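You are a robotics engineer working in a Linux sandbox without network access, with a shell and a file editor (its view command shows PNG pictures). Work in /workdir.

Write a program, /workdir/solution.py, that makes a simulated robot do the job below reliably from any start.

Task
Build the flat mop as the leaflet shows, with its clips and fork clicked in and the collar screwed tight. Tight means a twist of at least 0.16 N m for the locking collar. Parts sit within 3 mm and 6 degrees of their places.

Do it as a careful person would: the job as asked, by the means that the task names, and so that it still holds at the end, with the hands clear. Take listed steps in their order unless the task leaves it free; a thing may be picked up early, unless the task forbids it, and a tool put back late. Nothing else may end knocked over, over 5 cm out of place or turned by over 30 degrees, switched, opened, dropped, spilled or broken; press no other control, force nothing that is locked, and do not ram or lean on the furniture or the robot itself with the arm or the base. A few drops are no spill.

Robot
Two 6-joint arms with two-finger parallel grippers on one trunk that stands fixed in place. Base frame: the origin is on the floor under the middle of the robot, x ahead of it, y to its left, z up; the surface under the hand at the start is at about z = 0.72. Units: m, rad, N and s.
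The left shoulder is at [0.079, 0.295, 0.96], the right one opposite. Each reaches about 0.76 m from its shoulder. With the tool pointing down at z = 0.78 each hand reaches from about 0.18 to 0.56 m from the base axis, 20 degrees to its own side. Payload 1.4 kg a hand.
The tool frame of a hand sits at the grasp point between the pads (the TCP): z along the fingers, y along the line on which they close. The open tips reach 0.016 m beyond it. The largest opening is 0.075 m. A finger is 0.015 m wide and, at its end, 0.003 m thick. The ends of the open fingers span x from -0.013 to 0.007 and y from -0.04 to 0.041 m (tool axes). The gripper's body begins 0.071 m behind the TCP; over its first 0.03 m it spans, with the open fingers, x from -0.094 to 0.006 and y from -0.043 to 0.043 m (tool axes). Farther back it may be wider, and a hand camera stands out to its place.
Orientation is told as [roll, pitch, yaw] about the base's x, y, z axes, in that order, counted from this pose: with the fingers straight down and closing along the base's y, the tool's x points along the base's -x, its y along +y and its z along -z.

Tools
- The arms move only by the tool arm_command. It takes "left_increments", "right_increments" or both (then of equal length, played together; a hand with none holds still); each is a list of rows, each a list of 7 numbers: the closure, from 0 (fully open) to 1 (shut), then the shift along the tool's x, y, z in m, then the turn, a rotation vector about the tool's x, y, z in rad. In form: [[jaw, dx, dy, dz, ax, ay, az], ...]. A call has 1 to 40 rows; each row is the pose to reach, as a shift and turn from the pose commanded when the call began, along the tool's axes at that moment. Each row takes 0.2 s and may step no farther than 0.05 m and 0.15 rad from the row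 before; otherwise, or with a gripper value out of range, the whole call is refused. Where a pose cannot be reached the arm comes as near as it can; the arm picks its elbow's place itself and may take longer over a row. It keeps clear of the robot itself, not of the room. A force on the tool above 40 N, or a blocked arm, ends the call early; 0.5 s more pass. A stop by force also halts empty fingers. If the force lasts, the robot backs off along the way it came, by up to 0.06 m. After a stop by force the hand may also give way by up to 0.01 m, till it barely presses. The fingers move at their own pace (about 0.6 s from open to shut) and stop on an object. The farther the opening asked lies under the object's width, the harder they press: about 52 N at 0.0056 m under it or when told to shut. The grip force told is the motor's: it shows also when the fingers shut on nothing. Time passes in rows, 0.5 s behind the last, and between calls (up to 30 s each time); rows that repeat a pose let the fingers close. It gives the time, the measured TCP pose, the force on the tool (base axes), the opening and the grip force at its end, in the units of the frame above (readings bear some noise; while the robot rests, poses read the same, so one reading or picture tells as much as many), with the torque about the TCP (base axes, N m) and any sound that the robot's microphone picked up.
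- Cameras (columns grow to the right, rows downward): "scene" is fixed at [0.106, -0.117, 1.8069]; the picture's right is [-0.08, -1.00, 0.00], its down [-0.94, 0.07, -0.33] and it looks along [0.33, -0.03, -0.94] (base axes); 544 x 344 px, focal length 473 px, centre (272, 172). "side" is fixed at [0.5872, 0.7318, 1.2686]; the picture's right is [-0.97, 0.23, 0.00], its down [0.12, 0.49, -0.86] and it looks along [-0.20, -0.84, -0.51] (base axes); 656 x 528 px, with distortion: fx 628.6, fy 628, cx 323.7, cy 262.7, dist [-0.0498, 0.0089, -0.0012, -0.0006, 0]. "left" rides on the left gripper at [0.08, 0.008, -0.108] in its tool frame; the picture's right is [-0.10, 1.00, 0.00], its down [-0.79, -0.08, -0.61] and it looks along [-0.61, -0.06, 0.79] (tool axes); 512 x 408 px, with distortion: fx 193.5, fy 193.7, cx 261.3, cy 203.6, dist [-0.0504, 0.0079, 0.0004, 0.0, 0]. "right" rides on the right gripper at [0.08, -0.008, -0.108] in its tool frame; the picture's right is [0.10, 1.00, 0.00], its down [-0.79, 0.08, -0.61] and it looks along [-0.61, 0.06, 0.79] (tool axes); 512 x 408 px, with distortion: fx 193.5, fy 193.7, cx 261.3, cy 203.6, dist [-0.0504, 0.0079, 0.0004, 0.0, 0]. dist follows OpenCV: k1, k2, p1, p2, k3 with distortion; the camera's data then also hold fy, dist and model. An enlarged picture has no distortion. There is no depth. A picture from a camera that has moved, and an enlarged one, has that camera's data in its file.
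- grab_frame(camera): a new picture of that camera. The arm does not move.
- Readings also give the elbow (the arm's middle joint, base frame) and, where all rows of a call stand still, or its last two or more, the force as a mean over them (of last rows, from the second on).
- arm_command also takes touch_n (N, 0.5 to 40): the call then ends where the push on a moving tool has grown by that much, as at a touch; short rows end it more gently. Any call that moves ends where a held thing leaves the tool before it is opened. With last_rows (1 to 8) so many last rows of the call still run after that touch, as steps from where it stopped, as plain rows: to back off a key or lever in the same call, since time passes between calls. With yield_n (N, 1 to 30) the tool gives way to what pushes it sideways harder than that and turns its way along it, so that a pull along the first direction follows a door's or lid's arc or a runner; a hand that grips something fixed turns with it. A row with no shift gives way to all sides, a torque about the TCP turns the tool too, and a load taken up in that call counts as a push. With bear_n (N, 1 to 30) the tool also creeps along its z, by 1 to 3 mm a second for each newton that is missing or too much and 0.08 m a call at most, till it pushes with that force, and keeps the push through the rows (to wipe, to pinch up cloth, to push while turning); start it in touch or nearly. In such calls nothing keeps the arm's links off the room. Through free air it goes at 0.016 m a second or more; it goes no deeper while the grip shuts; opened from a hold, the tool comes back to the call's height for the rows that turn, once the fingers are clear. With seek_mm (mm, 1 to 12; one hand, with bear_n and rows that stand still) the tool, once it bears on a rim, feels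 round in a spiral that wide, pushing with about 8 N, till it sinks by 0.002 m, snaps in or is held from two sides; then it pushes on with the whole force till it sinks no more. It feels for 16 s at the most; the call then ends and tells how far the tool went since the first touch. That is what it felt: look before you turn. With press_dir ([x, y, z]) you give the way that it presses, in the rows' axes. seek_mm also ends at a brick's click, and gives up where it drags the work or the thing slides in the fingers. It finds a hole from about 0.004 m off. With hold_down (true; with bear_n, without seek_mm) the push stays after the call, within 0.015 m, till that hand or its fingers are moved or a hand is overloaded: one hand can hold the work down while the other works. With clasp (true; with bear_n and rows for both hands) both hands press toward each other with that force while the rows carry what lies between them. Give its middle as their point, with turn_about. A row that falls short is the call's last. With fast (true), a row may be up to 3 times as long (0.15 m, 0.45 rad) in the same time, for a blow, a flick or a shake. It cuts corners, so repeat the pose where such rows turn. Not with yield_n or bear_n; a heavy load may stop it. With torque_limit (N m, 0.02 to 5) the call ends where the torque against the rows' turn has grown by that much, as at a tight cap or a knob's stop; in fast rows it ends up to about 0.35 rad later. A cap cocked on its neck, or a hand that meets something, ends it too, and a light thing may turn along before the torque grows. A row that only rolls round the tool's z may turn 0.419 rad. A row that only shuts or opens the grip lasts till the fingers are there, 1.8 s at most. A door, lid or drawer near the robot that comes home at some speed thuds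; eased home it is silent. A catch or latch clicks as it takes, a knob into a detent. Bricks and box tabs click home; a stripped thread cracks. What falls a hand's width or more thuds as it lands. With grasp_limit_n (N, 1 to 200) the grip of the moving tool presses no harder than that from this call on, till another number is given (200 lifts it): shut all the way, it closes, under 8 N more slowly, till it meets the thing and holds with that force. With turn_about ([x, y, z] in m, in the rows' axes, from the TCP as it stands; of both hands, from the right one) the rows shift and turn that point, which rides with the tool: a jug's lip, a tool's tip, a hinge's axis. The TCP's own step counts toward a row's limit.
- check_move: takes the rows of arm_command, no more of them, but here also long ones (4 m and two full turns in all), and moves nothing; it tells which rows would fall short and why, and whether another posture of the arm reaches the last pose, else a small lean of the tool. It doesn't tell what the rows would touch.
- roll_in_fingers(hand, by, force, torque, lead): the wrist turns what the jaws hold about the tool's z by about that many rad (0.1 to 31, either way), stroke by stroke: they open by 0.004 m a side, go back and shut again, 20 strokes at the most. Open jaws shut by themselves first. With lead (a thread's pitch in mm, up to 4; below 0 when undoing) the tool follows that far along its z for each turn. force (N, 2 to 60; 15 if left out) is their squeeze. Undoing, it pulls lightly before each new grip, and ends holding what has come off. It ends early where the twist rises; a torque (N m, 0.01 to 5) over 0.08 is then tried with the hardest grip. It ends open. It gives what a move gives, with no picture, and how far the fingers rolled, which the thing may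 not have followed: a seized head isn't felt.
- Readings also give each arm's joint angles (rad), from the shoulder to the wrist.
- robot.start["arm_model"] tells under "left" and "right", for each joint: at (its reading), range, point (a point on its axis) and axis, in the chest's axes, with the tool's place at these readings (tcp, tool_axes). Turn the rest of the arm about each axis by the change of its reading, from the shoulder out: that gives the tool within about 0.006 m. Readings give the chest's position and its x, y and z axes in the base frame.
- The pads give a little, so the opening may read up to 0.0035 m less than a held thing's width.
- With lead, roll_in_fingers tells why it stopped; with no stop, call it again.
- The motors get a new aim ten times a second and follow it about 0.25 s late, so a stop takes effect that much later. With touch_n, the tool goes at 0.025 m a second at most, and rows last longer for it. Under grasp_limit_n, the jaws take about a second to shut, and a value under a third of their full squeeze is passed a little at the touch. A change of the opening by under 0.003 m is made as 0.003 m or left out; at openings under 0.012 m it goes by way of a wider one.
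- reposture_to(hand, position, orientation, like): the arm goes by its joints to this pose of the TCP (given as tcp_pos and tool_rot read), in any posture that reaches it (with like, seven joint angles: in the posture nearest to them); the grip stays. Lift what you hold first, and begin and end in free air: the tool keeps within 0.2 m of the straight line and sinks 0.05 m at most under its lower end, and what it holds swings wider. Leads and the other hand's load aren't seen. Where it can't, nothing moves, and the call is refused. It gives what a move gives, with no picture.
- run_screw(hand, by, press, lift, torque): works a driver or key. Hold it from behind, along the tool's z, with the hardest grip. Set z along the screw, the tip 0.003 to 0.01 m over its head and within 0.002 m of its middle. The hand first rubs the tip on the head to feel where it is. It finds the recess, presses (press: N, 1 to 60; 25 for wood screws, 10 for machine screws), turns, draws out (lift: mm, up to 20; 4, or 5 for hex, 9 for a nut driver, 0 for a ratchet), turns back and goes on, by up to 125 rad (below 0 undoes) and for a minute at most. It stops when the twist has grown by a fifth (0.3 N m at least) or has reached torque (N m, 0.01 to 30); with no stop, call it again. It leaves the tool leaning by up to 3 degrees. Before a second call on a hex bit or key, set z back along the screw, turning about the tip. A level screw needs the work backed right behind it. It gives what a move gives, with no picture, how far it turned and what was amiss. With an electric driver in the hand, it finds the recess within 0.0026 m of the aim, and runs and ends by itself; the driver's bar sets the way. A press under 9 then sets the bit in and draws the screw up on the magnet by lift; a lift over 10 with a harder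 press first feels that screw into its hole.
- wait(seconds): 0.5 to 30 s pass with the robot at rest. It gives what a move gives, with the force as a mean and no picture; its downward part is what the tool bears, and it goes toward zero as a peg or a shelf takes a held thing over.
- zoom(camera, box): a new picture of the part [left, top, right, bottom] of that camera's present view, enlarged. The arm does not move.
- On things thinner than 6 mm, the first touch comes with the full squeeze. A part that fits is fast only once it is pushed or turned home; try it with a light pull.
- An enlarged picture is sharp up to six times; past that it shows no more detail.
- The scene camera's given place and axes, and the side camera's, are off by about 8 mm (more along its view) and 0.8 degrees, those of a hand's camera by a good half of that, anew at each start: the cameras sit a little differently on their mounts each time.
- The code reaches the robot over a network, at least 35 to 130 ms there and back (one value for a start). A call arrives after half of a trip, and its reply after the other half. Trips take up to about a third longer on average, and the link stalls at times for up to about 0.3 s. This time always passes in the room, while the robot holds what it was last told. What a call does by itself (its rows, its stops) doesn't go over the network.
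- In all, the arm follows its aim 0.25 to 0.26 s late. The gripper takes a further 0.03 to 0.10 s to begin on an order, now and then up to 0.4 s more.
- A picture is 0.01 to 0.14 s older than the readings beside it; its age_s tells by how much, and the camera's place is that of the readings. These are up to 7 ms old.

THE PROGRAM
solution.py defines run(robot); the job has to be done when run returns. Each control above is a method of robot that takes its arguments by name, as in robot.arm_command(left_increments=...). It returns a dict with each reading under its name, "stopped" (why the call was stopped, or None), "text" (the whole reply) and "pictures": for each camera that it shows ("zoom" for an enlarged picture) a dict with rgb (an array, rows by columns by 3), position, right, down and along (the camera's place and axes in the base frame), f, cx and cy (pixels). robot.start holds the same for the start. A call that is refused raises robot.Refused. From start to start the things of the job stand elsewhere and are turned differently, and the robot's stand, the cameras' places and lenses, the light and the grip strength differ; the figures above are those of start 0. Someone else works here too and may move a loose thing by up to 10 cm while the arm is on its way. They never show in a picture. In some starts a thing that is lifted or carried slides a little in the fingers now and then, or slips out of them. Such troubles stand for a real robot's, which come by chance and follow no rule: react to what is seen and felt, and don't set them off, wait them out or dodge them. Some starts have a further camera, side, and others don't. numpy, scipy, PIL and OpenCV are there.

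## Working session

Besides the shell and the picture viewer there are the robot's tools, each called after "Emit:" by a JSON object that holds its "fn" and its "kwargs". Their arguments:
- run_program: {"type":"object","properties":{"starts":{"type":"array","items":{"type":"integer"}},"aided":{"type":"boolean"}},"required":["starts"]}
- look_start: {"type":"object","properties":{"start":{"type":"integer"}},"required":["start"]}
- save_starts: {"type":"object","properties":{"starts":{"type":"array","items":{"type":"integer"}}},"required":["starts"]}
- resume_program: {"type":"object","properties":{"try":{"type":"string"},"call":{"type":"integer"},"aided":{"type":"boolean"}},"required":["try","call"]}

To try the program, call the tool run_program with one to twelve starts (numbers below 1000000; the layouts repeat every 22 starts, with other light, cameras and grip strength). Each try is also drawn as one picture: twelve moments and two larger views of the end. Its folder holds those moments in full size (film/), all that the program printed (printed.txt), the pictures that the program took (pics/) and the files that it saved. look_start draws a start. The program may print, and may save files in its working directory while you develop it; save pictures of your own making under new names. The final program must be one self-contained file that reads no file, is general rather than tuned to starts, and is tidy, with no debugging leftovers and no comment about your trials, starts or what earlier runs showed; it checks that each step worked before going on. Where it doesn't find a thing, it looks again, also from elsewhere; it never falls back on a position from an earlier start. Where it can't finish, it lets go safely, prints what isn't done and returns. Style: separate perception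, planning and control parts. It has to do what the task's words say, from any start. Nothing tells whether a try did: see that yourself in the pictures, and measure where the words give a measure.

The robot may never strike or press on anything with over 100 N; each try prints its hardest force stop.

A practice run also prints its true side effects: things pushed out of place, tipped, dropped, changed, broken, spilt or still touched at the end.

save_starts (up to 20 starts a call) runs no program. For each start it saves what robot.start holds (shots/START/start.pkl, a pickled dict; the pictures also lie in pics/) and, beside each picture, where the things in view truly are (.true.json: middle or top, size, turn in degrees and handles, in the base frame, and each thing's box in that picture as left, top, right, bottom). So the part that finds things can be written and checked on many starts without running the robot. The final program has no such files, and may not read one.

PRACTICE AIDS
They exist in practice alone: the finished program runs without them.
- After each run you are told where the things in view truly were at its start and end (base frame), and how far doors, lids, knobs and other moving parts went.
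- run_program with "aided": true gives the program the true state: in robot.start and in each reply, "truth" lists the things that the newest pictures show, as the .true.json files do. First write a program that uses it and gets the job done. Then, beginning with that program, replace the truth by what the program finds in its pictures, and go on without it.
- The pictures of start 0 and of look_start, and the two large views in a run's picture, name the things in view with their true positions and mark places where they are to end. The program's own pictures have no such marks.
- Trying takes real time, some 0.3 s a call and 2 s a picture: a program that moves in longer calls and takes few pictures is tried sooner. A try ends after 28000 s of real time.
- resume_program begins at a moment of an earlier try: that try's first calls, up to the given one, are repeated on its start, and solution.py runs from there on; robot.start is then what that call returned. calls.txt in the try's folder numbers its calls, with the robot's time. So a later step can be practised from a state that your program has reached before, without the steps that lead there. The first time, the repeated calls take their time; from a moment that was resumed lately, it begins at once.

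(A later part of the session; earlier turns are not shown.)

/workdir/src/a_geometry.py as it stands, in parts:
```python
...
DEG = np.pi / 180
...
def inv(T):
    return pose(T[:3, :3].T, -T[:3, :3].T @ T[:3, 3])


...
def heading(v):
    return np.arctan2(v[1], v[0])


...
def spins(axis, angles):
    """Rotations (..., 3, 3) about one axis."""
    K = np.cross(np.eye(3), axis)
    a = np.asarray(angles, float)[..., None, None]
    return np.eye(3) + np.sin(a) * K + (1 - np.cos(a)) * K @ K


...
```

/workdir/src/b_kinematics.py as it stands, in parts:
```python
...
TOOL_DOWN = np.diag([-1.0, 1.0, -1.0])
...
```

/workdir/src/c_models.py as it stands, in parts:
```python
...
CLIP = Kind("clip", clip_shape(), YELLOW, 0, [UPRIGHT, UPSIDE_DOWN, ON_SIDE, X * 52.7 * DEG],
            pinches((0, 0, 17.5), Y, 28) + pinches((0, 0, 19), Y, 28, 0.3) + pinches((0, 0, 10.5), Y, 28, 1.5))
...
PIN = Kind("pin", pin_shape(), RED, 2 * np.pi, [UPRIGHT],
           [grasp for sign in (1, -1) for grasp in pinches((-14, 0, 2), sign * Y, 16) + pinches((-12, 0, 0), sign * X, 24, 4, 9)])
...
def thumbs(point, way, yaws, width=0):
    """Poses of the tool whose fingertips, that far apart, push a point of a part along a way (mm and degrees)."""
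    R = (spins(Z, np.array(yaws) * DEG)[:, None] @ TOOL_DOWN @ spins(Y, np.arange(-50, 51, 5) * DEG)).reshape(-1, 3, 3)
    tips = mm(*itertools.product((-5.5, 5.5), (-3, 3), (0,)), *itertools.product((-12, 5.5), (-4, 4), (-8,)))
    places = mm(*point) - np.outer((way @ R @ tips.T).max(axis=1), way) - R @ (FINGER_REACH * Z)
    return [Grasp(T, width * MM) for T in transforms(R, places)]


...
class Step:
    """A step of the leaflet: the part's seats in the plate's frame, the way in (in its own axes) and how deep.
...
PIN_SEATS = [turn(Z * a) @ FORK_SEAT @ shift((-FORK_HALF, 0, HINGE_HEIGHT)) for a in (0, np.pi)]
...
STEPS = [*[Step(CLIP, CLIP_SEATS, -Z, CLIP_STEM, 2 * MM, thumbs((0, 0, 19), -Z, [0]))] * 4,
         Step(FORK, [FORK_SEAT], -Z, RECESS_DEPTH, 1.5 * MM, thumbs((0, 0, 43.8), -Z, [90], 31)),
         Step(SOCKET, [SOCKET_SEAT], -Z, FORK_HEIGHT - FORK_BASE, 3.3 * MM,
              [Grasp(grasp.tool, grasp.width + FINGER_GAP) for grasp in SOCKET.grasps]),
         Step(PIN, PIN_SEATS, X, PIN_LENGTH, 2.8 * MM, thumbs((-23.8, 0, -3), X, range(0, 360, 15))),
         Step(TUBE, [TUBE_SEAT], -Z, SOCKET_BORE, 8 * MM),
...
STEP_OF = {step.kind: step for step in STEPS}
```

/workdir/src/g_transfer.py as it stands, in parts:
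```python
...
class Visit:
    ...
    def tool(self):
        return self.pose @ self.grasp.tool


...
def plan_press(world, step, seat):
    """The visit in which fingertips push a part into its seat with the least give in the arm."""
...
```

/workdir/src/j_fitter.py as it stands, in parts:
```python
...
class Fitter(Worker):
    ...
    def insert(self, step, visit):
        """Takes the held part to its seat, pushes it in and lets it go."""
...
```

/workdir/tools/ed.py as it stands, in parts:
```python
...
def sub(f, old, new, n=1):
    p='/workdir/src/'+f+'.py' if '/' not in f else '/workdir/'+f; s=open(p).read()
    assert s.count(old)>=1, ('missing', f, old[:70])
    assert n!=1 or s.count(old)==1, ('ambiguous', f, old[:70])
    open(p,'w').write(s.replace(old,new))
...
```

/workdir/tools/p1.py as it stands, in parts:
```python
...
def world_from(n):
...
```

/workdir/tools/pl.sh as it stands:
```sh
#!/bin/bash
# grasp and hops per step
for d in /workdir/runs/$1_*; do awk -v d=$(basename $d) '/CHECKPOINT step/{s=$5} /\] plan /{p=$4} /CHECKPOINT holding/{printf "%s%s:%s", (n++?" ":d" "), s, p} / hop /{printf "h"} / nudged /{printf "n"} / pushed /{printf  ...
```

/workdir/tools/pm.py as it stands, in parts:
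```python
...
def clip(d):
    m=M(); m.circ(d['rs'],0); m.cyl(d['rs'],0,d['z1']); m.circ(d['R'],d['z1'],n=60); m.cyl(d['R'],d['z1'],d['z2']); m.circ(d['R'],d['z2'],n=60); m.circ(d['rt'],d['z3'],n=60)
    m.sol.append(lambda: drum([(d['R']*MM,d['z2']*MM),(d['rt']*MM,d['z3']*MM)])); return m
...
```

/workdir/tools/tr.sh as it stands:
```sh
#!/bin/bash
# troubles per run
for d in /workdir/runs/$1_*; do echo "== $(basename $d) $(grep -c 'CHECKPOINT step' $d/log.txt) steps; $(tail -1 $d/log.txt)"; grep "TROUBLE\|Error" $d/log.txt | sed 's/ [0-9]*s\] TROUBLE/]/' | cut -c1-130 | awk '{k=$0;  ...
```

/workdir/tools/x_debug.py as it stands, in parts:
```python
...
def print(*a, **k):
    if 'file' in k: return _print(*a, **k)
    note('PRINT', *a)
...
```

```bash
cd /workdir; tools/tr.sh 042; tools/pl.sh 042; grep "VERDICT\|HOLE\|SEATED" runs/042_start26/log.txt | cut -c1-220
```

```text
== 042_start26 4 steps; [1114 56s] END

042_start26 5:l0 6:r0 7:r-22 8:r-48
[536 8s] HOLE -0.733 [0.61 0.6  0.52]
[538 8s] HOLE -0.733 [0.86 0.23 0.47]
[540 9s] HOLE -0.733 [0.88 0.13 0.45]
[542 9s] HOLE -0.974 [0.67 0.44 0.59]
[544 9s] HOLE -0.974 [0.85 0.08 0.52]
[573 11s] SEATED socket [-0.32  0.54 -0.46  0.37  0.13  0.05] 0.892 err [-6.9  1.7  0. ] true [0.327, -0.039, 0.783] yaw -96.0 tilt 0
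[636 17s] SEATED pin [-0.8  -0.2  -0.34 -2.72 -1.32  0.19] 0.549 err [-7.3  1.   0.1] true [0.328, -0.029, 0.762] yaw 84.0 tilt 2
[638 17s] SEATED socket [-0.77 -0.15 -0.47 -0.08  0.67 -0.22] 0.776 err [-6.5  1.7 -0.4] true [0.326, -0.04, 0.783] yaw -96.0 tilt 0
[666 19s] SEATED tube [-0.49  0.05  0.19  0.36 -0.02  0.  ] 0.757 err [-7.8  1.  -0.8] true [0.327, -0.04, 0.888] yaw 114.0 tilt 0
[746 44s] SEATED collar [ 0.18 -0.64  7.87  0.22  0.49  0.08] 0.650 err [-8.7 -0.5 -8.8] true [0.325, -0.042, 0.826] yaw 115.0 tilt 0
[1113 56s] SEATED collar [ 0.59  0.46 -0.13 -1.14  0.14  0.59] 0.898 err [-6.2  1.5  0.9] true [0.318, -0.051, 0.817] yaw 115.0 tilt 0
[1114 56s] VERDICT so [ 0  0 54] y-2 t0 | pi [13  0 33] y-1 t8 | tu [  0   0 159] y0 t0 | cl [-95  24  10] y0 t0 | cl [ 95 -24  10] y0 t0 | cl [-95 -23  10] y0 t0 | cl [95 22 10] y0 t0 | fo [ 0  0 22] y0 t0 | co [ 0  0 8
```

View /workdir/runs/042_start26/film.png

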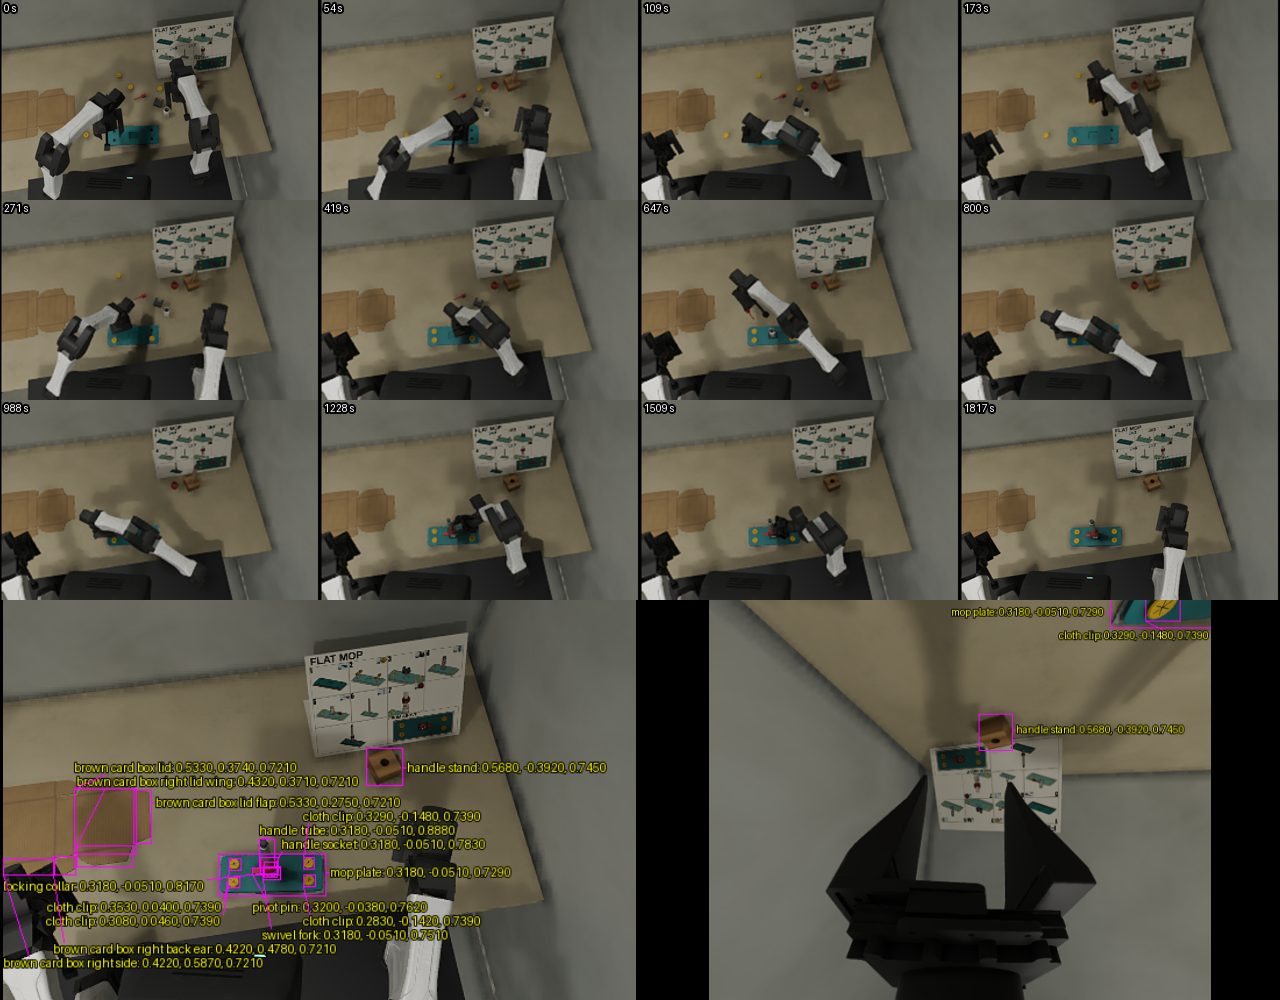

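```bash
cd /workdir; cat src/g_transfer.py; grep -n "PIN\b" src/c_models.py | head -20
```

```text
# =============================================================================
# Planning: how a part gets to its seat
# =============================================================================

HOVER, STAND_OFF = mm(4, 60)
REGRASP_COST = 2.5
BLIND_SIGHTS = {CLIP: (70 * DEG, 78 * DEG), PIN: (58 * DEG, 72 * DEG)}
HAND_OUTLINE = hand_cloud(0.03)[ConvexHull(hand_cloud(0.03)).vertices]


@dataclass(eq=False)
class Station:
    """A pose in which a part lies or may be put, the shift that frees it from there, and what a visit costs extra."""
    pose: np.ndarray
    out: np.ndarray
    seat: np.ndarray = None
    final: bool = False
    cost: float = 0.0


@dataclass
class Visit:
    """A hand at a station, with the part's pose there and the grasp on it."""
    hand: str
    station: Station
    pose: np.ndarray
    grasp: Grasp

    @property
    def tool(self):
        return self.pose @ self.grasp.tool


def seat_stations(world, step):
    return [Station(world.plate @ seat, -(step.depth + HOVER) * (world.plate @ seat)[:3, :3] @ step.way, seat, True)
            for seat in world.free_seats(step)]


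def free_spots(world, radius, most, without=None):
    """Bare places on the table with that much room around them, spread out, the roomiest first."""
    room = cv2.distanceTransform(world.bare.astype(np.uint8), cv2.DIST_L2, 3)[::5, ::5].ravel() * CELL
    places = GRID[::5, ::5].reshape(-1, 2)
    keep = (room > radius) & (np.abs(places[:, 0] - 0.45) < 0.19) & (np.abs(places[:, 1]) < 0.5)
    places = np.c_[places[keep], np.full(keep.sum(), TABLE_Z + 0.01)]
    apart = np.min([solid.distance(places) for solid in world.obstacles(without)], axis=0)
    spots = []
    for k in np.argsort(-np.minimum(apart, 0.07) + 0.1 * np.abs(places[:, 0] - 0.42) + 0.03 * np.abs(places[:, 1])):
        if apart[k] > radius + 0.012 and all(np.linalg.norm(places[k] - spot) > 0.07 for spot in spots):
            spots.append(places[k])
    return spots[:most]


def relay_stations(world, kind, without=None, overturned=False):
    """Where a part can be put down to be taken anew; one that lies overturned may have to be laid on its side."""
    spots = free_spots(world, 0.012 + min(kind.radius / 2, 0.025), 14, without)
    places = list(itertools.product(spots, kind.rests[:2 if kind is FORK else 1]))
    if overturned:
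        places += itertools.product(spots[:5], kind.rests[2:])
    poses = [shift((*spot[:2], 0)) @ turn(Z * yaw) @ rest for spot, rest in places
             for yaw in np.arange(0, max(kind.period if rest[2, 2] > 0.99 else 6.28, 0.1), 30 * DEG)]
    if kind is TUBE:
        solids = world.obstacles(without) + FURNITURE[:1]
        poses = [T for T in poses if all(solid.distance(apply(T, kind.cloud)).min() > 0.02 for solid in solids)]
    if kind is COLLAR:
        poses.append(world.stand.pose @ shift(STAND_HEIGHT * Z))
    return [Station(T, 0.02 * Z, cost=5.0 * (kind is TUBE)) for T in poses]


class Transfer:
    """Finds the cheapest chain of grasps over stations to a seat. Collisions are checked only where it matters."""

    def __init__(self, kind, stations, spaces, grasps):
        self.stations, self.spaces, self.grasps = stations, spaces, grasps
        self.parts = np.array([station.pose for station in stations])[:, None] @ kind.twins
        self.holds = np.array([grasp.tool for grasp in grasps])
        self.final = np.array([station.final for station in stations])
        self.outs = np.array([station.out for station in stations])
        self.cost = np.full((len(spaces), *self.parts.shape[:2], len(grasps)), np.inf)
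        self.checked = np.zeros(self.cost.shape, bool)
        heights = (np.einsum("vi,gij->vgj", part[:, 2], self.holds) for part in self.parts)
        index = np.nonzero([(z[..., 2] < 0.2) & ((z[..., :3] @ HAND_OUTLINE.T).min(-1) + z[..., 3] > TABLE_Z) for z in heights])
        tools = self.parts[index[:2]] @ self.holds[index[2]]
        tilt, sight = np.arccos(np.clip(-tools[:, 2, 2], -1, 1)), np.arccos(-tools[:, 2, :3] @ unit(PADS - CAMERA))
        awkward = (tilt**2 + 0.6 * ramp(sight, 50 * DEG, 90 * DEG)) * (1 + self.final[index[0]])
        if kind in BLIND_SIGHTS:
            awkward += 4 * self.final[index[0]] * ramp(sight, *BLIND_SIGHTS[kind])
        awkward += np.array([grasp.cost for grasp in grasps])[index[2]] / 2
        awkward += np.array([station.cost for station in stations])[index[0]]
        for cost, space in zip(self.cost, spaces):
            cost[index] = awkward + space.strain(self.ways(tools, self.outs[index[0]])).max(axis=1) * 0.6

    @staticmethod
    def ways(tools, outs):
        """For tool poses at stations (n, 4, 4): these, and the ends of the ways with the part and without it."""
        poses = np.repeat(tools[:, None], 3, axis=1)
        poses[:, 1, :3, 3] += outs
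        poses[:, 2, :3, 3] -= STAND_OFF * tools[:, :3, 2]
        return poses

    def check(self, h, s, g, rank):
        """Adds the collisions to the costs of a hand's most promising visits at a station, among grasps like g."""
        width, space = self.grasps[g].width, self.spaces[h]
        unlike = np.array([grasp.width != width for grasp in self.grasps])
        rank = np.where(self.checked[h, s] | unlike, np.inf, self.cost[h, s] + rank)
        rank[:, g] -= 0.3
        order = np.argsort(rank, axis=None)[:8]
        v, g = np.unravel_index(order[np.isfinite(rank.ravel()[order])], rank.shape)
        there, shut, opened = self.ways(self.parts[s, v] @ self.holds[g], self.outs[s]).swapaxes(0, 1)
        clear = np.minimum(space.clearance_at(np.linspace(there, shut, 3), width),
                           space.clearance_at(np.linspace(there, opened, 3), width + FINGER_GAP)).min(axis=0)
        self.cost[h, s, v, g] += np.where(clear > 0.5 * MM, ramp(clear, 5 * MM, 0), np.inf)
        self.checked[h, s, v, g] = True

    def first_visit(self, starts=1, held=None):
        """The visit that picks the part up at one of the first stations or, given (hand, grasp) as indices, puts it down."""
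        for _ in range(400):
            visits = self.cost.min(axis=2)
            value = np.where(self.final, 0, np.inf)
            for _ in range(4):
                carried = (visits + value[:, None]).min(axis=1)
                value = np.where(self.final, 0, REGRASP_COST + (visits + carried[:, None]).min(axis=(0, 2)))
            carried = (visits + value[:, None]).min(axis=1)
            chain, s, grip = [], value[:starts].argmin(), held
            self.total = carried[held] if held else value[s] - REGRASP_COST
            if not np.isfinite(self.total):
                break
            while not chain or not self.final[s]:
                if grip is None:
                    grip = np.unravel_index((visits[:, s] + carried).argmin(), carried.shape)
                    chain.append((grip[0], s, grip[1], carried[grip[0]]))
                (h, g), before = grip, s
                s = (visits[h, :, g] + value).argmin()
                chain.append((h, s, g, visits[h, before] if len(chain) else np.where(np.arange(len(self.grasps)) == g, 0, np.inf)))
                grip = None
            open_ones = [(h, s, g, rank) for h, s, g, rank in chain if not self.checked[h, s, self.cost[h, s, :, g].argmin(), g]]
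            if not open_ones:
                self.chain = [Visit(self.spaces[h].hand, self.stations[s], self.parts[s, self.cost[h, s, :, g].argmin()],
                                    self.grasps[g]) for h, s, g, _ in chain]
                return self.chain[0]
            for entry in open_ones:
                self.check(*entry)
        raise Trouble("no way to the seat was found")


def spaces_for(world, without=None):
    return [Space(hand, world.calibration, world.obstacles(without), parked(other_hand(hand))) for hand in HANDS]


def goals(world, step, kind, T, without=None):
    """The stations for a part that has the pose T. Without a step, any place where it stands as usual will do."""
    relays = relay_stations(world, kind, without, overturned=T[2, 2] < -0.3)
    if step:
        return seat_stations(world, step) + relays
    return [replace(station, final=abs(station.pose[2, 2] - kind.rests[0][2, 2]) < 0.1) for station in relays]


def plan_pick(world, step, thing):
    """The visit that takes a loose part on its way to a step's seat, or aside.

    Where there is no other way, the fingers come crooked to a part with flat sides, which turns as they close.
    """
    kind, starts = thing.kind, [Station(thing.pose, thing.out)]
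    if kind in (FORK, PIN) and thing.hull.low[2] < TABLE_Z + 4 * MM:
        pivot = apply(thing.pose @ kind.grasps[0].tool, PADS)
        starts += [Station(turn(Z * a * DEG, pivot) @ thing.pose, thing.out, cost=2 + abs(a) / 10)
                   for a in (-33, -22, -11, 11, 22, 33)]
    stations = starts + goals(world, step, kind, thing.pose, thing if step else None)
    return Transfer(kind, stations, spaces_for(world, thing), kind.grasps).first_visit(len(starts))


def plan_place(world, step, load):
    """The visit that puts a held part into a step's seat, or down on the way there, or aside.

    If there is no such way, the part is set down leaning, as little as will do.
    """
    for goal, lean in [(step, 0)] + [(None, a * DEG) for a in (0, 8, -8, 16, -16, 30, -30, 50, -50)]:
        grasps = [Grasp(inv(turn(Y * lean, PADS) @ load.pose), load.width)] + load.kind.grasps
        with suppress(Trouble):
            transfer = Transfer(load.kind, goals(world, goal, load.kind, load.lay), spaces_for(world), grasps)
            visit = transfer.first_visit(held=(HANDS.index(load.hand), 0))
            T = visit.tool @ load.pose
            rise = np.subtract(*(apply(A, load.kind.hull.corners)[:, 2].min() for A in (visit.pose, T)))
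            return Visit(load.hand, visit.station, shift(rise * Z) @ T, load.grasp)
    raise Trouble(f"there is no place for the {load.kind.name}")


def plan_clearing(world, step, thing):
    """The loose neighbour that keeps the hands from a part."""
    others = [other for other in world.loose if other is not thing and other.kind is not TUBE]
    for other in sorted(others, key=lambda other: np.linalg.norm(other.middle - thing.middle))[:3]:
        cleared = copy(world)
        cleared.loose = [kept for kept in world.loose if kept is not other]
        with suppress(Trouble):
            plan_pick(cleared, step, thing)
            return other
    raise Trouble(f"no hand can take the {thing.kind.name}")


def plan_press(world, step, seat):
    """The visit in which fingertips push a part into its seat with the least give in the arm."""
    part, choices = world.plate @ seat, []
    way = part[:3, :3] @ step.way
    for space in spaces_for(world):
        for T in part @ step.kind.twins:
            tools = T @ np.array([press.tool for press in step.presses])
            for press, tool, strain in zip(step.presses, tools, space.strain(tools) + space.strain(shift(-0.03 * way) @ tools)):
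                if strain < np.inf:
                    lead = give(space.hand, inverse(space.hand, tool)[0], apply(tool, FINGER_REACH * Z), -20 * Z)
                    choices.append((10 * np.abs(lead).max() + 0.3 * strain, space, Visit(space.hand, None, T, press)))
    for _, space, visit in sorted(choices, key=lambda choice: choice[0]):
        poses = np.array([shift(-back * way) @ visit.tool for back in mm(7, 30)])
        if space.clearance_at(poses, visit.grasp.width).min() > 4 * MM:
            return visit
    raise Trouble(f"no hand can push on the {step.kind.name}")


def plan_orbit(world, collar):
    """The hand and its poses, in the collar's frame, for the longest clockwise stroke round the tube."""
    yaws, best = np.arange(360, 0, -6) * DEG, (0, None, None)
    for space in spaces_for(world):
        for tilt in np.r_[-80:-40:5, 45:81:5] * DEG:
            R = spins(Z, yaws) @ rot(-Y * tilt) @ TOOL_DOWN
            local = transforms(R, COLLAR_GRIP * Z - R @ PADS)
            strain = space.strain(collar @ local)
            free = strain < 0.8
            if free.sum() > best[0]:
                poses = collar @ local[free]
                clear = np.minimum(space.clearance_at(poses, COLLAR_WIDTH + FINGER_GAP),
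                                   space.clearance_at(poses @ shift(-0.04 * Z), COLLAR_WIDTH + FINGER_GAP))
                free[free] = clear > 6 * MM
                smooth = np.abs(np.diff(inverse(space.hand, collar @ local)[0], axis=0, append=0)).max(axis=1) < 0.3
                smooth[-1] = True
                for start in np.flatnonzero(free):
                    count = np.argmin(np.r_[np.roll(free & np.roll(smooth, 1), -start)[:25], False])
                    if count > best[0]:
                        best = count, space.hand, np.roll(local, -start, axis=0)[:count]
    if best[0] < 4:
        raise Trouble("no hand can turn the collar")
    return best[1:]
260:PIN = Kind("pin", pin_shape(), RED, 2 * np.pi, [UPRIGHT],
300:         Step(PIN, PIN_SEATS, X, PIN_LENGTH, 2.8 * MM, thumbs((-23.8, 0, -3), X, range(0, 360, 15))),
```

```bash
cd /workdir; sed -n 150,303p src/c_models.py
```

```text
            + rim(RED, ring(14.7 * MM, 0), turn(X * np.pi)))


def stand_shape():
    return body(WOOD, [mm_box((-35, 35), (-35, 35), (0, 50))], 0.3 * MM, 4 * MM)


def leaflet_shape():
    """The leaning sheet with its large picture of the plate, which lies over the origin."""
    def sheet(colour, sides, ends, lift):
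        return body(colour, [Solid(mm(*[(0.516 * s - 24 - lift + d, y, 0.855 * s) for s in ends for y in sides
                                        for d in (0, 0.5)]))], 0, 8 * MM)

    prop = Solid(mm(*[(x, y, z) for x, z in ((-23, 0), (137, 265), (170, 0)) for y in (-108, 312)]))
    paper, picture = sheet(CLOTH, (-108, 312), (0, 310), 0), sheet(TEAL, (-86, 86), (14, 80), 1)
    return picture + Shape([prop], [CLOTH], paper.edges, paper.skin[::12])


FINGER_TIP = mm((5.8, 16, 2.8), (-5.3, 16, 1.7), (-21.5, -3, 3.8), (5.7, -3, 6.3))
FINGER_MIDDLE = mm((5.7, -3, 6.3), (-21.5, -3, 3.8), (-43, -30, 15), (6, -30, 17))
FINGER_ROOT = mm((6, -30, 17), (-43, -30, 15), (-94, -55, 22), (-94, -66, 22), (7, -66, 22), (7, -55, 22))
FINGERS = [[Solid([(x, side * y, z) for x, z, thickness in profile for y in (0, thickness)])
            for profile in (FINGER_TIP, FINGER_MIDDLE, FINGER_ROOT)] for side in (-1, 1)]
FINGER_REACH, WIDEST, FINGER_GAP = mm(16, 75, 20)
PADS, CAMERA = mm((0, 0, 11), (80, 0, -108))
HAND_BODY = [mm_box((-94, 6), (-43, 43), (-87, -58)), mm_box((-94, -70), (-20, 20), (-110, -87)),
             mm_drum((30, -190), (30, -87), frame=shift(mm(-44, 0, 0)), count=12),
             mm_box((-14, 78), (-12, 12), (-130, -114)),
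             mm_box((-16, 16), (-23, 23), (-14, 14)).moved(pose(rot(-Y * 37 * DEG), mm(91, 0, -121)))]
FINGER_CLOUDS = [np.vstack([solid.cloud(9 * MM) for solid in finger]) for finger in FINGERS]
BODY_CLOUD = np.vstack([solid.cloud(14 * MM) for solid in HAND_BODY])


def finger_solids(width):
    return [solid.moved(shift(Y * side * width / 2)) for side, finger in zip((-1, 1), FINGERS) for solid in finger]


def hand_cloud(width):
    return np.vstack([BODY_CLOUD, FINGER_CLOUDS[0] - Y * width / 2, FINGER_CLOUDS[1] + Y * width / 2])


def fingertips_shape(width):
    shape = body(DARK, finger_solids(width)[::3], 0, 1.2 * MM)
    shape.edges = shape.edges[shape.edges[:, 2] > FINGER_TIP[:, 1].min() + 0.5 * MM]
    return shape


def resting(shape, R):
    """The pose in which the shape, turned by R, lies on the table over the origin."""
    corners = shape.corners @ R.T
    middle = (corners.min(axis=0) + corners.max(axis=0)) / 2
    return pose(R, (-middle[0], -middle[1], TABLE_Z - corners[:, 2].min()))


@dataclass
class Grasp:
    """The tool's pose in a part's frame, the part's width between the pads, and how much less it is liked."""
    tool: np.ndarray
    width: float
    cost: float = 0.0


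def pinches(point, axis, width, cost=0.0, short=0.0):
    """Grasps of a point of a part along a closing axis, from every side; the pads may stop short of it (all in mm)."""
    R = align(Y, axis) @ spins(Y, np.arange(0, 360, 3.75) * DEG)
    return [Grasp(T, width * MM, cost) for T in transforms(R, mm(*point) - R @ (PADS + short * MM * Z))]


@dataclass(eq=False)
class Kind:
    """A kind of part: its shape, how it can lie on the table and how it can be held.

    Its first rest is the usual one. It looks the same after a turn by the period about its z (0: any turn).
    """
    name: str
    shape: Shape
    colour: int
    period: float
    rests: list
    grasps: list = field(default_factory=list)
    centred: bool = True

    def __post_init__(self):
        self.rests = [resting(self.shape, rot(vector)) if self.centred else shift(TABLE_Z * Z) for vector in self.rests]
        corners = self.shape.corners
        self.middle = (corners.min(axis=0) + corners.max(axis=0)) / 2
        self.radius = np.linalg.norm(corners - self.middle, axis=1).max()
        self.hull = Solid(corners)
        self.cloud = np.vstack([solid.cloud(10 * MM) for solid in self.shape.solids])
        self.twins = transforms(spins(Z, np.arange(0, 6.28, self.period or 15 * DEG)), 0 * Z)
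        self.grasps = [grasp for grasp in self.grasps if min(
            solid.distance(apply(grasp.tool, BODY_CLOUD)).min() for solid in self.shape.solids) > 8 * MM]

    def twin_near(self, T, other):
        """The pose that looks like T and is turned least from the other."""
        R = T[:3, :3].T @ other[:3, :3]
        spin = np.arctan2(R[1, 0] - R[0, 1], R[0, 0] + R[1, 1])
        return T @ turn(Z * (spin - wrap(spin, self.period) if self.period else spin))


UPRIGHT, ON_SIDE, ON_END, UPSIDE_DOWN = 0 * X, X * np.pi / 2, Y * np.pi / 2, X * np.pi
PLATE = Kind("plate", plate_shape(), TEAL, np.pi, [UPRIGHT])
LEAFLET = Kind("leaflet", leaflet_shape(), TEAL, 2 * np.pi, [UPRIGHT], centred=False)
STAND = Kind("stand", stand_shape(), WOOD, np.pi / 2, [UPRIGHT])
CLIP = Kind("clip", clip_shape(), YELLOW, 0, [UPRIGHT, UPSIDE_DOWN, ON_SIDE, X * 52.7 * DEG],
            pinches((0, 0, 17.5), Y, 28) + pinches((0, 0, 19), Y, 28, 0.3) + pinches((0, 0, 10.5), Y, 28, 1.5))
FORK = Kind("fork", fork_shape(), DARK, np.pi, [ON_SIDE, UPRIGHT, ON_END],
            pinches((0, 0, 27), X, 43) + pinches((17, 0, 22), Z, 44, 2) + pinches((17, 0, 22), -Z, 44, 2))
SOCKET = Kind("socket", socket_shape(), GREY, np.pi, [UPRIGHT, UPSIDE_DOWN, ON_SIDE, ON_END],
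              [grasp for a in range(0, 180, 30) for grasp in pinches((0, 0, 47), rot(Z * a * DEG) @ X, 32)])
PIN = Kind("pin", pin_shape(), RED, 2 * np.pi, [UPRIGHT],
           [grasp for sign in (1, -1) for grasp in pinches((-14, 0, 2), sign * Y, 16) + pinches((-12, 0, 0), sign * X, 24, 4, 9)])
TUBE = Kind("tube", tube_shape(), METAL, 0, [ON_SIDE],
            pinches((0, 0, 100), Y, 22) + pinches((0, 0, 135), Y, 22, 0.3) + pinches((0, 0, 170), Y, 22, 0.6))
COLLAR = Kind("collar", collar_shape(), RED, 0, [UPRIGHT, UPSIDE_DOWN, ON_SIDE], pinches((0, 0, 11), Y, 39))


def thumbs(point, way, yaws, width=0):
    """Poses of the tool whose fingertips, that far apart, push a point of a part along a way (mm and degrees)."""
    R = (spins(Z, np.array(yaws) * DEG)[:, None] @ TOOL_DOWN @ spins(Y, np.arange(-50, 51, 5) * DEG)).reshape(-1, 3, 3)
    tips = mm(*itertools.product((-5.5, 5.5), (-3, 3), (0,)), *itertools.product((-12, 5.5), (-4, 4), (-8,)))
    places = mm(*point) - np.outer((way @ R @ tips.T).max(axis=1), way) - R @ (FINGER_REACH * Z)
    return [Grasp(T, width * MM) for T in transforms(R, places)]


@dataclass
class Step:
    """A step of the leaflet: the part's seats in the plate's frame, the way in (in its own axes) and how deep.

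    The part counts as in if it is seen no more than the slack short of its seat. One that may need a last push
    also has the ways to give it one.
    """
    kind: Kind
    seats: list
    way: np.ndarray
    depth: float
    slack: float
    presses: list = ()


FORK_SEAT = shift(-RECESS_DEPTH * Z)
SOCKET_SEAT = FORK_SEAT @ shift(FORK_BASE * Z)
TUBE_SEAT = SOCKET_SEAT @ shift((SOCKET_HEIGHT - SOCKET_BORE) * Z)
COLLAR_SEAT = SOCKET_SEAT @ shift((SOCKET_HEIGHT - SOCKET_THREAD) * Z)
PIN_SEATS = [turn(Z * a) @ FORK_SEAT @ shift((-FORK_HALF, 0, HINGE_HEIGHT)) for a in (0, np.pi)]
CLIP_SEATS = [shift(hole - CLIP_STEM * Z) for hole in CLIP_HOLES]
STEPS = [*[Step(CLIP, CLIP_SEATS, -Z, CLIP_STEM, 2 * MM, thumbs((0, 0, 19), -Z, [0]))] * 4,
         Step(FORK, [FORK_SEAT], -Z, RECESS_DEPTH, 1.5 * MM, thumbs((0, 0, 43.8), -Z, [90], 31)),
         Step(SOCKET, [SOCKET_SEAT], -Z, FORK_HEIGHT - FORK_BASE, 3.3 * MM,
              [Grasp(grasp.tool, grasp.width + FINGER_GAP) for grasp in SOCKET.grasps]),
         Step(PIN, PIN_SEATS, X, PIN_LENGTH, 2.8 * MM, thumbs((-23.8, 0, -3), X, range(0, 360, 15))),
         Step(TUBE, [TUBE_SEAT], -Z, SOCKET_BORE, 8 * MM),
         Step(COLLAR, [COLLAR_SEAT], -Z, TUBE_SEAT[2, 3] + TUBE_LENGTH - COLLAR_SEAT[2, 3], 25 * MM)]
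STEP_OF = {step.kind: step for step in STEPS}
```

```bash
cd /workdir; sed -n 85,150p src/c_models.py; grep -n "def sight_seated" -A22 src/e_vision.py; ls view | tail -30 | tr '\n' ' '
```

```text
PLATE_TOP = 18 * MM
CLIP_HOLES = mm((95, 23, 0), (95, -23, 0), (-95, 23, 0), (-95, -23, 0))
CLIP_STEM, CLIP_HEIGHT = mm(9, 19)
RECESS_DEPTH, FORK_BASE, FORK_HALF, FORK_HEIGHT, HINGE_HEIGHT = mm(9, 14.3, 21.5, 43.8, 32.8)
SOCKET_HEIGHT, SOCKET_BORE, SOCKET_THREAD, SOCKET_HOLE = mm(78, 40, 17.5, 18.5)
PIN_LENGTH, TUBE_LENGTH, COLLAR_HEIGHT, STAND_HEIGHT, STAND_FLOOR = mm(46, 212, 27, 50, 8)
COLLAR_GRIP, COLLAR_LIP, COLLAR_WIDTH = mm(11, 21, 39)


def plate_shape():
    corners = [ring(12.2 * MM, z * MM) + mm(x, y, 0) for x in (-117.5, 117.5) for y in (-35.2, 35.2) for z in (0, -11.5)]
    shape = body(TEAL, [Solid(np.vstack(corners))], 0.3 * MM, 4 * MM)
    for hole in CLIP_HOLES:
        shape += rim(TEAL, ring(7.9 * MM, 0, 16), shift(hole))
    recess = mm((22.5, 17.5, 0), (-22.5, 17.5, 0), (-22.5, -17.5, 0), (22.5, -17.5, 0))
    shape += rim(TEAL, recess, np.eye(4), 4 * MM)
    cloth = mm_box((-135, 135), (-52.5, 52.5), (-18, -12.5))
    return shape + Shape([cloth], [CLOTH], shape.edges[:0], shape.skin[:0])


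def clip_shape():
    return body(YELLOW, [mm_drum((5.7, 0), (7.1, 1.4), (7.1, 9)), mm_drum((14, 9), (14, 16.8), (12, 19))], 0.2 * MM)


def fork_shape():
    solids = [mm_box((-21.5, 21.5), (-16.4, 16.4), (0, 14.3))]
    holes = []
    for side in (-1, 1):
        top = [(10.9 * np.cos(a), 32.9 + 10.9 * np.sin(a)) for a in np.linspace(0, np.pi, 11)]
        profile = top + [(-10.9, 14.3), (10.9, 14.3)]
        solids.append(Solid(mm(*[(side * x, y, z) for x in (12.5, 21.6) for y, z in profile])))
        solids.append(mm_box((-12.6, 12.6), (side * 13.8, side * 16.6), (14.3, 19.5)))
        outer = cross_hole(DARK, 3.7, 21.6, 32.8)
        holes += [outer.moved(turn(Z * np.pi * (side < 0))), outer.moved(turn(Z * np.pi * (side < 0)) @ shift(mm(-34.1, 0, 0)))]
    return sum(holes, body(DARK, solids))


def socket_shape():
    shape = body(GREY, [mm_box((-11.8, 11.8), (-11, 11), (0, 33.4)), mm_drum((16, 33.4), (16, 60.3)),
                        mm_drum((14.15, 60.3), (14.15, 78))], 0.5 * MM)
    shape += rim(GREY, ring(11.5 * MM, 0), shift(Z * SOCKET_HEIGHT))
    return shape + cross_hole(GREY, 3.2, 11.8, 18.2) + cross_hole(GREY, 3.2, -11.8, 18.2)


def pin_shape():
    shaft = mm_drum((2.45, 0), (2.45, 43.6), (0.8, 46), frame=pose(ALONG_X), count=16)
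    return body(RED, [mm_box((-23.8, 0), (-7.9, 7.9), (-7.9, 7.9))], 1.5 * MM, 2 * MM) + body(RED, [shaft], 0, 2 * MM)


def tube_shape():
    return (body(METAL, [mm_drum((11, 0), (11, 190))], 0.3 * MM, 4 * MM)
            + body(DARK, [mm_drum((8, 190), (8, 210), (6.2, 212))], 0.3 * MM))


def knob_shape():
    """The end of the knob on the tube, which is all that shows of it through the collar."""
    shape = body(DARK, [mm_drum((8, -22), (8, -2), (6.2, 0))], 0.1 * MM, 1.5 * MM)
    return replace(shape, edges=shape.edges[shape.edges[:, 2] > -3 * MM], skin=shape.skin[shape.skin[:, 2] > -3 * MM])


def collar_shape():
    shape = body(RED, [mm_drum((19.6, 0), (19.6, 20.4)), mm_drum((18.1, 20.4), (18.1, 27))], 1 * MM)
    return (shape + rim(RED, ring(12.3 * MM, 0), shift(Z * COLLAR_HEIGHT))
            + rim(RED, ring(14.7 * MM, 0), turn(X * np.pi)))
251:def sight_seated(view, step, seat, blockers):
252-    """The fit of a part in its seat or anywhere on the last of its way there."""
253-    kind, way = step.kind, seat[:3, :3] @ step.way
254-    rolled = [seat @ turn(X * a * DEG) for a in (range(-40, 41, 10) if kind is PIN else [0])]
255-    starts = match(kind.shape, rolled, np.outer(np.arange(-min(step.depth, 0.04), 2 * MM, 1.5 * MM), way), view, 1.5 * MM, blockers)
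256-    shifts, turns = ((3, 0.8, 0.8), (10, 2, 2)) if kind is PIN else ((2, 2, 2), (2, 2, 2))
257-    prior = belief(mm(*shifts), np.array(turns) * DEG, seat[:3, :3])
258-    fit = fit_edges(kind.shape, seat, [view], prior, 2.5 * MM, blockers)
259-    for T in starts:
260-        other = fit_edges(kind.shape, T, [view], prior, 2.5 * MM, blockers)
261-        fit = other if other.score > fit.score + 0.05 else fit
262-    return fit
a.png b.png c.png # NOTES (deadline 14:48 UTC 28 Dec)
```

```bash
cd /workdir; cp -r src src_bak_042; cat tools/ed.py; python - <<'E'
import sys; sys.path.insert(0,'tools')
from ed import *
sub('c_models','''STEP_OF = {step.kind: step for step in STEPS}''','''STEP_OF = {step.kind: step for step in STEPS}
LEVELLING = Step(PIN, PIN_SEATS, -Z, 0, 0, thumbs((-13, 0, 7.9), -Z, np.r_[-40:41:10, 140:221:10], 6))''')
E
sed -n 1,60p src/f_planning.py
```

```text
import re
def sub(f, old, new, n=1):
    p='/workdir/src/'+f+'.py' if '/' not in f else '/workdir/'+f; s=open(p).read()
    assert s.count(old)>=1, ('missing', f, old[:70])
    assert n!=1 or s.count(old)==1, ('ambiguous', f, old[:70])
    open(p,'w').write(s.replace(old,new))
def define(f, name, new, indent=0):
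    """replace a def/class (with its body) by new text"""
    p='/workdir/src/'+f+'.py' if '/' not in f else '/workdir/'+f; L=open(p).read().split('\n'); pre=' '*indent
    idx=[i for i,l in enumerate(L) if re.match(pre+r'(def|class) '+name+r'\b',l)]
    assert len(idx)==1,(f,name,idx)
    i=idx[0]; j=i+1
    while j<len(L) and (not L[j].strip() or L[j].startswith(pre+' ')): j+=1
    while not L[j-1].strip(): j-=1
    if not new.strip():
        while j<len(L) and not L[j].strip(): j+=1
        L[i:j]=[]
    else: L[i:j]=new.strip('\n').split('\n')
    open(p,'w').write('\n'.join(L))
# =============================================================================
# Planning: room to move
# =============================================================================

BODY_MARGIN = 3 * MM
LINK_BALLS = ([(1, Z * z, 0.05) for z in np.linspace(0, UPPER_ARM, 6)]
              + [(2, rot(-Y * FOREARM_BEND)[:, 2] * z + X * -0.02, 0.05) for z in np.linspace(0, FOREARM, 8)]
              + [(3, mm(0, 0, 20), 0.045), (3, mm(-60, 0, 74), 0.045), (3, mm(-60, 0, 30), 0.04)])
HAND_BALLS = [(6, mm(*point), radius * MM) for *point, radius in (
    (-44, 0, -165, 45), (-44, 0, -115, 50), (-70, 0, -70, 62), (-15, 0, -70, 62), (-20, 0, -20, 55),
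    (20, 0, -122, 25), (55, 0, -122, 25), (91, 0, -121, 30))]
FURNITURE = [box((-0.15, -0.44, 0), (0.165, 0.44, 0.875)), box((-0.07, -0.05, 0), (0.03, 0.05, 2)),
             box((-1, -2, 0), (2, 2, TABLE_Z))]
JOINT_ROOM, SPARE_REACH, ACROSS = 0.05, 0.006, np.cos(58 * DEG)


def balls(frames, layout):
    """The centres (..., n, 3) and radii of balls that ride on an arm's links."""
    link, offset, radius = (np.array(column) for column in zip(*layout))
    frames = frames[..., link, :, :]
    return (frames[..., :3, :3] @ offset[..., None])[..., 0] + frames[..., :3, 3], radius


class Space:
    """The room that one arm has among solids and beside the other arm."""

    def __init__(self, hand, calibration, solids, other_joints):
        self.hand, self.calibration, self.solids = hand, calibration, FURNITURE + list(solids)
        self.other = balls(links(other_hand(hand), other_joints), LINK_BALLS + HAND_BALLS)

    def strain(self, poses):
        """For tool poses (..., 4, 4): 0 with room in all joints, more near a limit, infinite out of reach."""
        q, spare = self.calibration.posture(self.hand, poses)
        room = np.delete(np.minimum(q - JOINT_LOW, JOINT_HIGH - q), 2, axis=-1).min(axis=-1)
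        strain = ramp(room, 0.3, JOINT_ROOM) ** 2 + ramp(spare, 0.05, SPARE_REACH) ** 2 + 10 * ramp(spare, 0.026, SPARE_REACH) ** 2
        return np.where((room > JOINT_ROOM) & (spare > SPARE_REACH), strain, np.inf)

    def clearance(self, q, width, load=None, enough=0.03):
        """For joint angles (m, 6): how far arm, hand and load (points in the tool frame) stay from everything."""
        frames = links(self.hand, np.atleast_2d(q))
        local = hand_cloud(width) if load is None else np.vstack([hand_cloud(width), load])
        centres, radii = balls(frames, LINK_BALLS[2:])
        points = np.concatenate([centres, local @ frames[:, 6, :3, :3].transpose(0, 2, 1) + frames[:, 6, None, :3, 3]], 1)
        radii = np.r_[radii, np.full(len(BODY_CLOUD), BODY_MARGIN), np.zeros(len(local) - len(BODY_CLOUD))]
        low, high = (points - radii[:, None]).min(axis=1) - enough, (points + radii[:, None]).max(axis=1) + enough
        least = np.full(len(points), enough)
        for solid in self.solids:
            near = ((solid.low < high) & (solid.high > low)).all(axis=1)
            if near.any():
                least[near] = np.minimum(least[near], (solid.distance(points[near]) - radii).min(axis=1))
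        outer = np.r_[:len(LINK_BALLS) - 2, len(LINK_BALLS) - 2:len(radii):7]
        apart = cdist(points[:, outer].reshape(-1, 3), self.other[0]).reshape(len(points), len(outer), -1)
        return np.minimum(least, (apart - radii[outer, None] - self.other[1]).min(axis=(1, 2)) - 0.015)

    def clearance_at(self, poses, width, load=None):
        """The clearance at tool poses (..., 4, 4)."""
        q = inverse(self.hand, poses)[0]
        return self.clearance(q.reshape(-1, 6), width, load).reshape(q.shape[:-1])

    def admits(self, tool, width):
```

```bash
cd /workdir; cat > tools/p3.py <<'E'
from p1 import *
for n in range(20):
    w=world_from(n); w.loose=[]; o=[]
    for seat in PIN_SEATS:
        w.built=[(st.kind, seat if st.kind is PIN else st.seats[i if st.kind is CLIP else 0]) for i,st in enumerate(STEPS)]
        for st in (STEP_OF[PIN],LEVELLING):
            t0=time.time()
            try:
                v=plan_press(w,st,seat); L=inv(v.pose)@v.tool
                o.append('%s t%d y%d'%(v.hand[0],np.degrees(np.arccos(-v.tool[2,2].clip(-1,1))),np.degrees(heading(L[:3,1]))-90))
            except Trouble: o.append('NONE')
        o.append('|')
    print(n,*o,'%.1fs'%(time.time()-t0))
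E
tools/py tools/p3.py
```

```text
0 r t5 y-135 l t45 y-9 | r t35 y-15 r t45 y-20 | 0.6s
1 l t4 y-120 r t45 y-9 | l t4 y-120 NONE | 1.0s
2 r t0 y-225 r t35 y-200 | r t4 y-240 r t40 y-220 | 1.1s
3 r t4 y-240 l t45 y-19 | r t10 y-150 l t50 y40 | 0.5s
4 r t0 y-135 r t45 y10 | l t4 y-240 l t45 y0 | 0.8s
5 r t10 y-210 NONE | r t0 y-225 l t45 y-10 | 0.4s
6 r t4 y-135 r t45 y-20 | r t0 y-135 l t45 y-20 | 0.7s
7 r t0 y-225 r t45 y-10 | r t4 y-240 NONE | 0.9s
8 r t4 y-135 l t45 y-10 | r t35 y-15 r t45 y-20 | 0.5s
9 r t4 y-210 r t45 y10 | r t4 y-225 NONE | 0.9s
10 r t4 y-120 r t50 y40 | r t10 y-150 l t50 y-140 | 0.5s
11 r t4 y-240 l t45 y0 | r t25 y90 NONE | 0.5s
12 l t4 y-225 r t45 y20 | l t4 y-225 l t45 y20 | 0.7s
13 r t0 y-135 l t45 y-9 | r t5 y-135 r t45 y-19 | 0.6s
14 r t4 y-135 r t45 y-20 | r t0 y-135 l t45 y-20 | 0.9s
15 r t0 y-135 r t50 y-39 | r t4 y-150 l t50 y-29 | 0.8s
16 r t4 y-135 l t45 y-10 | r t35 y-15 r t45 y-20 | 0.6s
17 r t5 y-120 l t45 y10 | r t0 y-135 r t45 y10 | 0.8s
18 r t0 y-135 l t45 y-19 | r t4 y-135 r t45 y-19 | 0.6s
19 r t4 y-225 r t50 y-39 | r t4 y-240 l t45 y20 | 0.9s
```

```bash
cd /workdir; python - <<'E'
import sys; sys.path.insert(0,'tools')
from ed import *
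sub('c_models','''def thumbs(point, way, yaws, width=0):
    """Poses of the tool whose fingertips, that far apart, push a point of a part along a way (mm and degrees)."""
    R = (spins(Z, np.array(yaws) * DEG)[:, None] @ TOOL_DOWN @ spins(Y, np.arange(-50, 51, 5) * DEG)).reshape(-1, 3, 3)''',
'''def thumbs(point, way, yaws, width=0, hinge=Y):
    """Poses of the tool whose fingertips, that far apart, push a point of a part along a way (mm and degrees).

    The tool tilts about one of its axes, which stays level.
    """
    R = (spins(Z, np.array(yaws) * DEG)[:, None] @ TOOL_DOWN @ spins(hinge, np.arange(-50, 51, 5) * DEG)).reshape(-1, 3, 3)''')
sub('c_models','''thumbs((-13, 0, 7.9), -Z, np.r_[-40:41:10, 140:221:10], 6))''','''thumbs((-15, 0, 7.9), -Z, np.r_[50:131:10, 230:311:10], 0, X))''')
E
tools/py tools/p3.py | awk '{print $1,$5,$6,$7,$8,$9,$10,$11,$12,$13,$14,$15}'
```

```text
0 l t25 y-250 | r t35 y-15 r t15 y-130 |
1 l t14 y-130 | l t4 y-120 l t14 y-230 |
2 r t14 y-130 | r t4 y-240 r t19 y59 |
3 r t19 y90 | r t10 y-150 NONE | 0.9s 
4 r t14 y-130 | l t4 y-240 l t14 y-230 |
5 r t14 y-130 | r t0 y-225 r t19 y-59 |
6 r t19 y-69 | r t0 y-135 r t14 y-230 |
7 r t14 y-230 | r t4 y-240 NONE | 1.1s 
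8 r t19 y-230 | r t35 y-15 r t19 y-69 |
9 r t19 y59 | r t4 y-225 r t14 y-130 |
10 r t19 y59 | r t10 y-150 r t19 y-69 |
11 r t19 y90 | r t25 y90 NONE | 0.8s 
12 l t19 y-120 | l t4 y-225 l t19 y70 |
13 r t15 y-230 | r t5 y-135 r t20 y-80 |
14 r t19 y-69 | r t0 y-135 r t14 y-230 |
15 r t19 y-90 | r t4 y-150 r t14 y-230 |
16 r t19 y-230 | r t35 y-15 r t19 y-69 |
17 l t15 y-230 | r t0 y-135 r t15 y-130 |
18 r t14 y-230 | r t4 y-135 r t19 y-69 |
19 r t19 y-130 | r t4 y-240 r t19 y59 |
```

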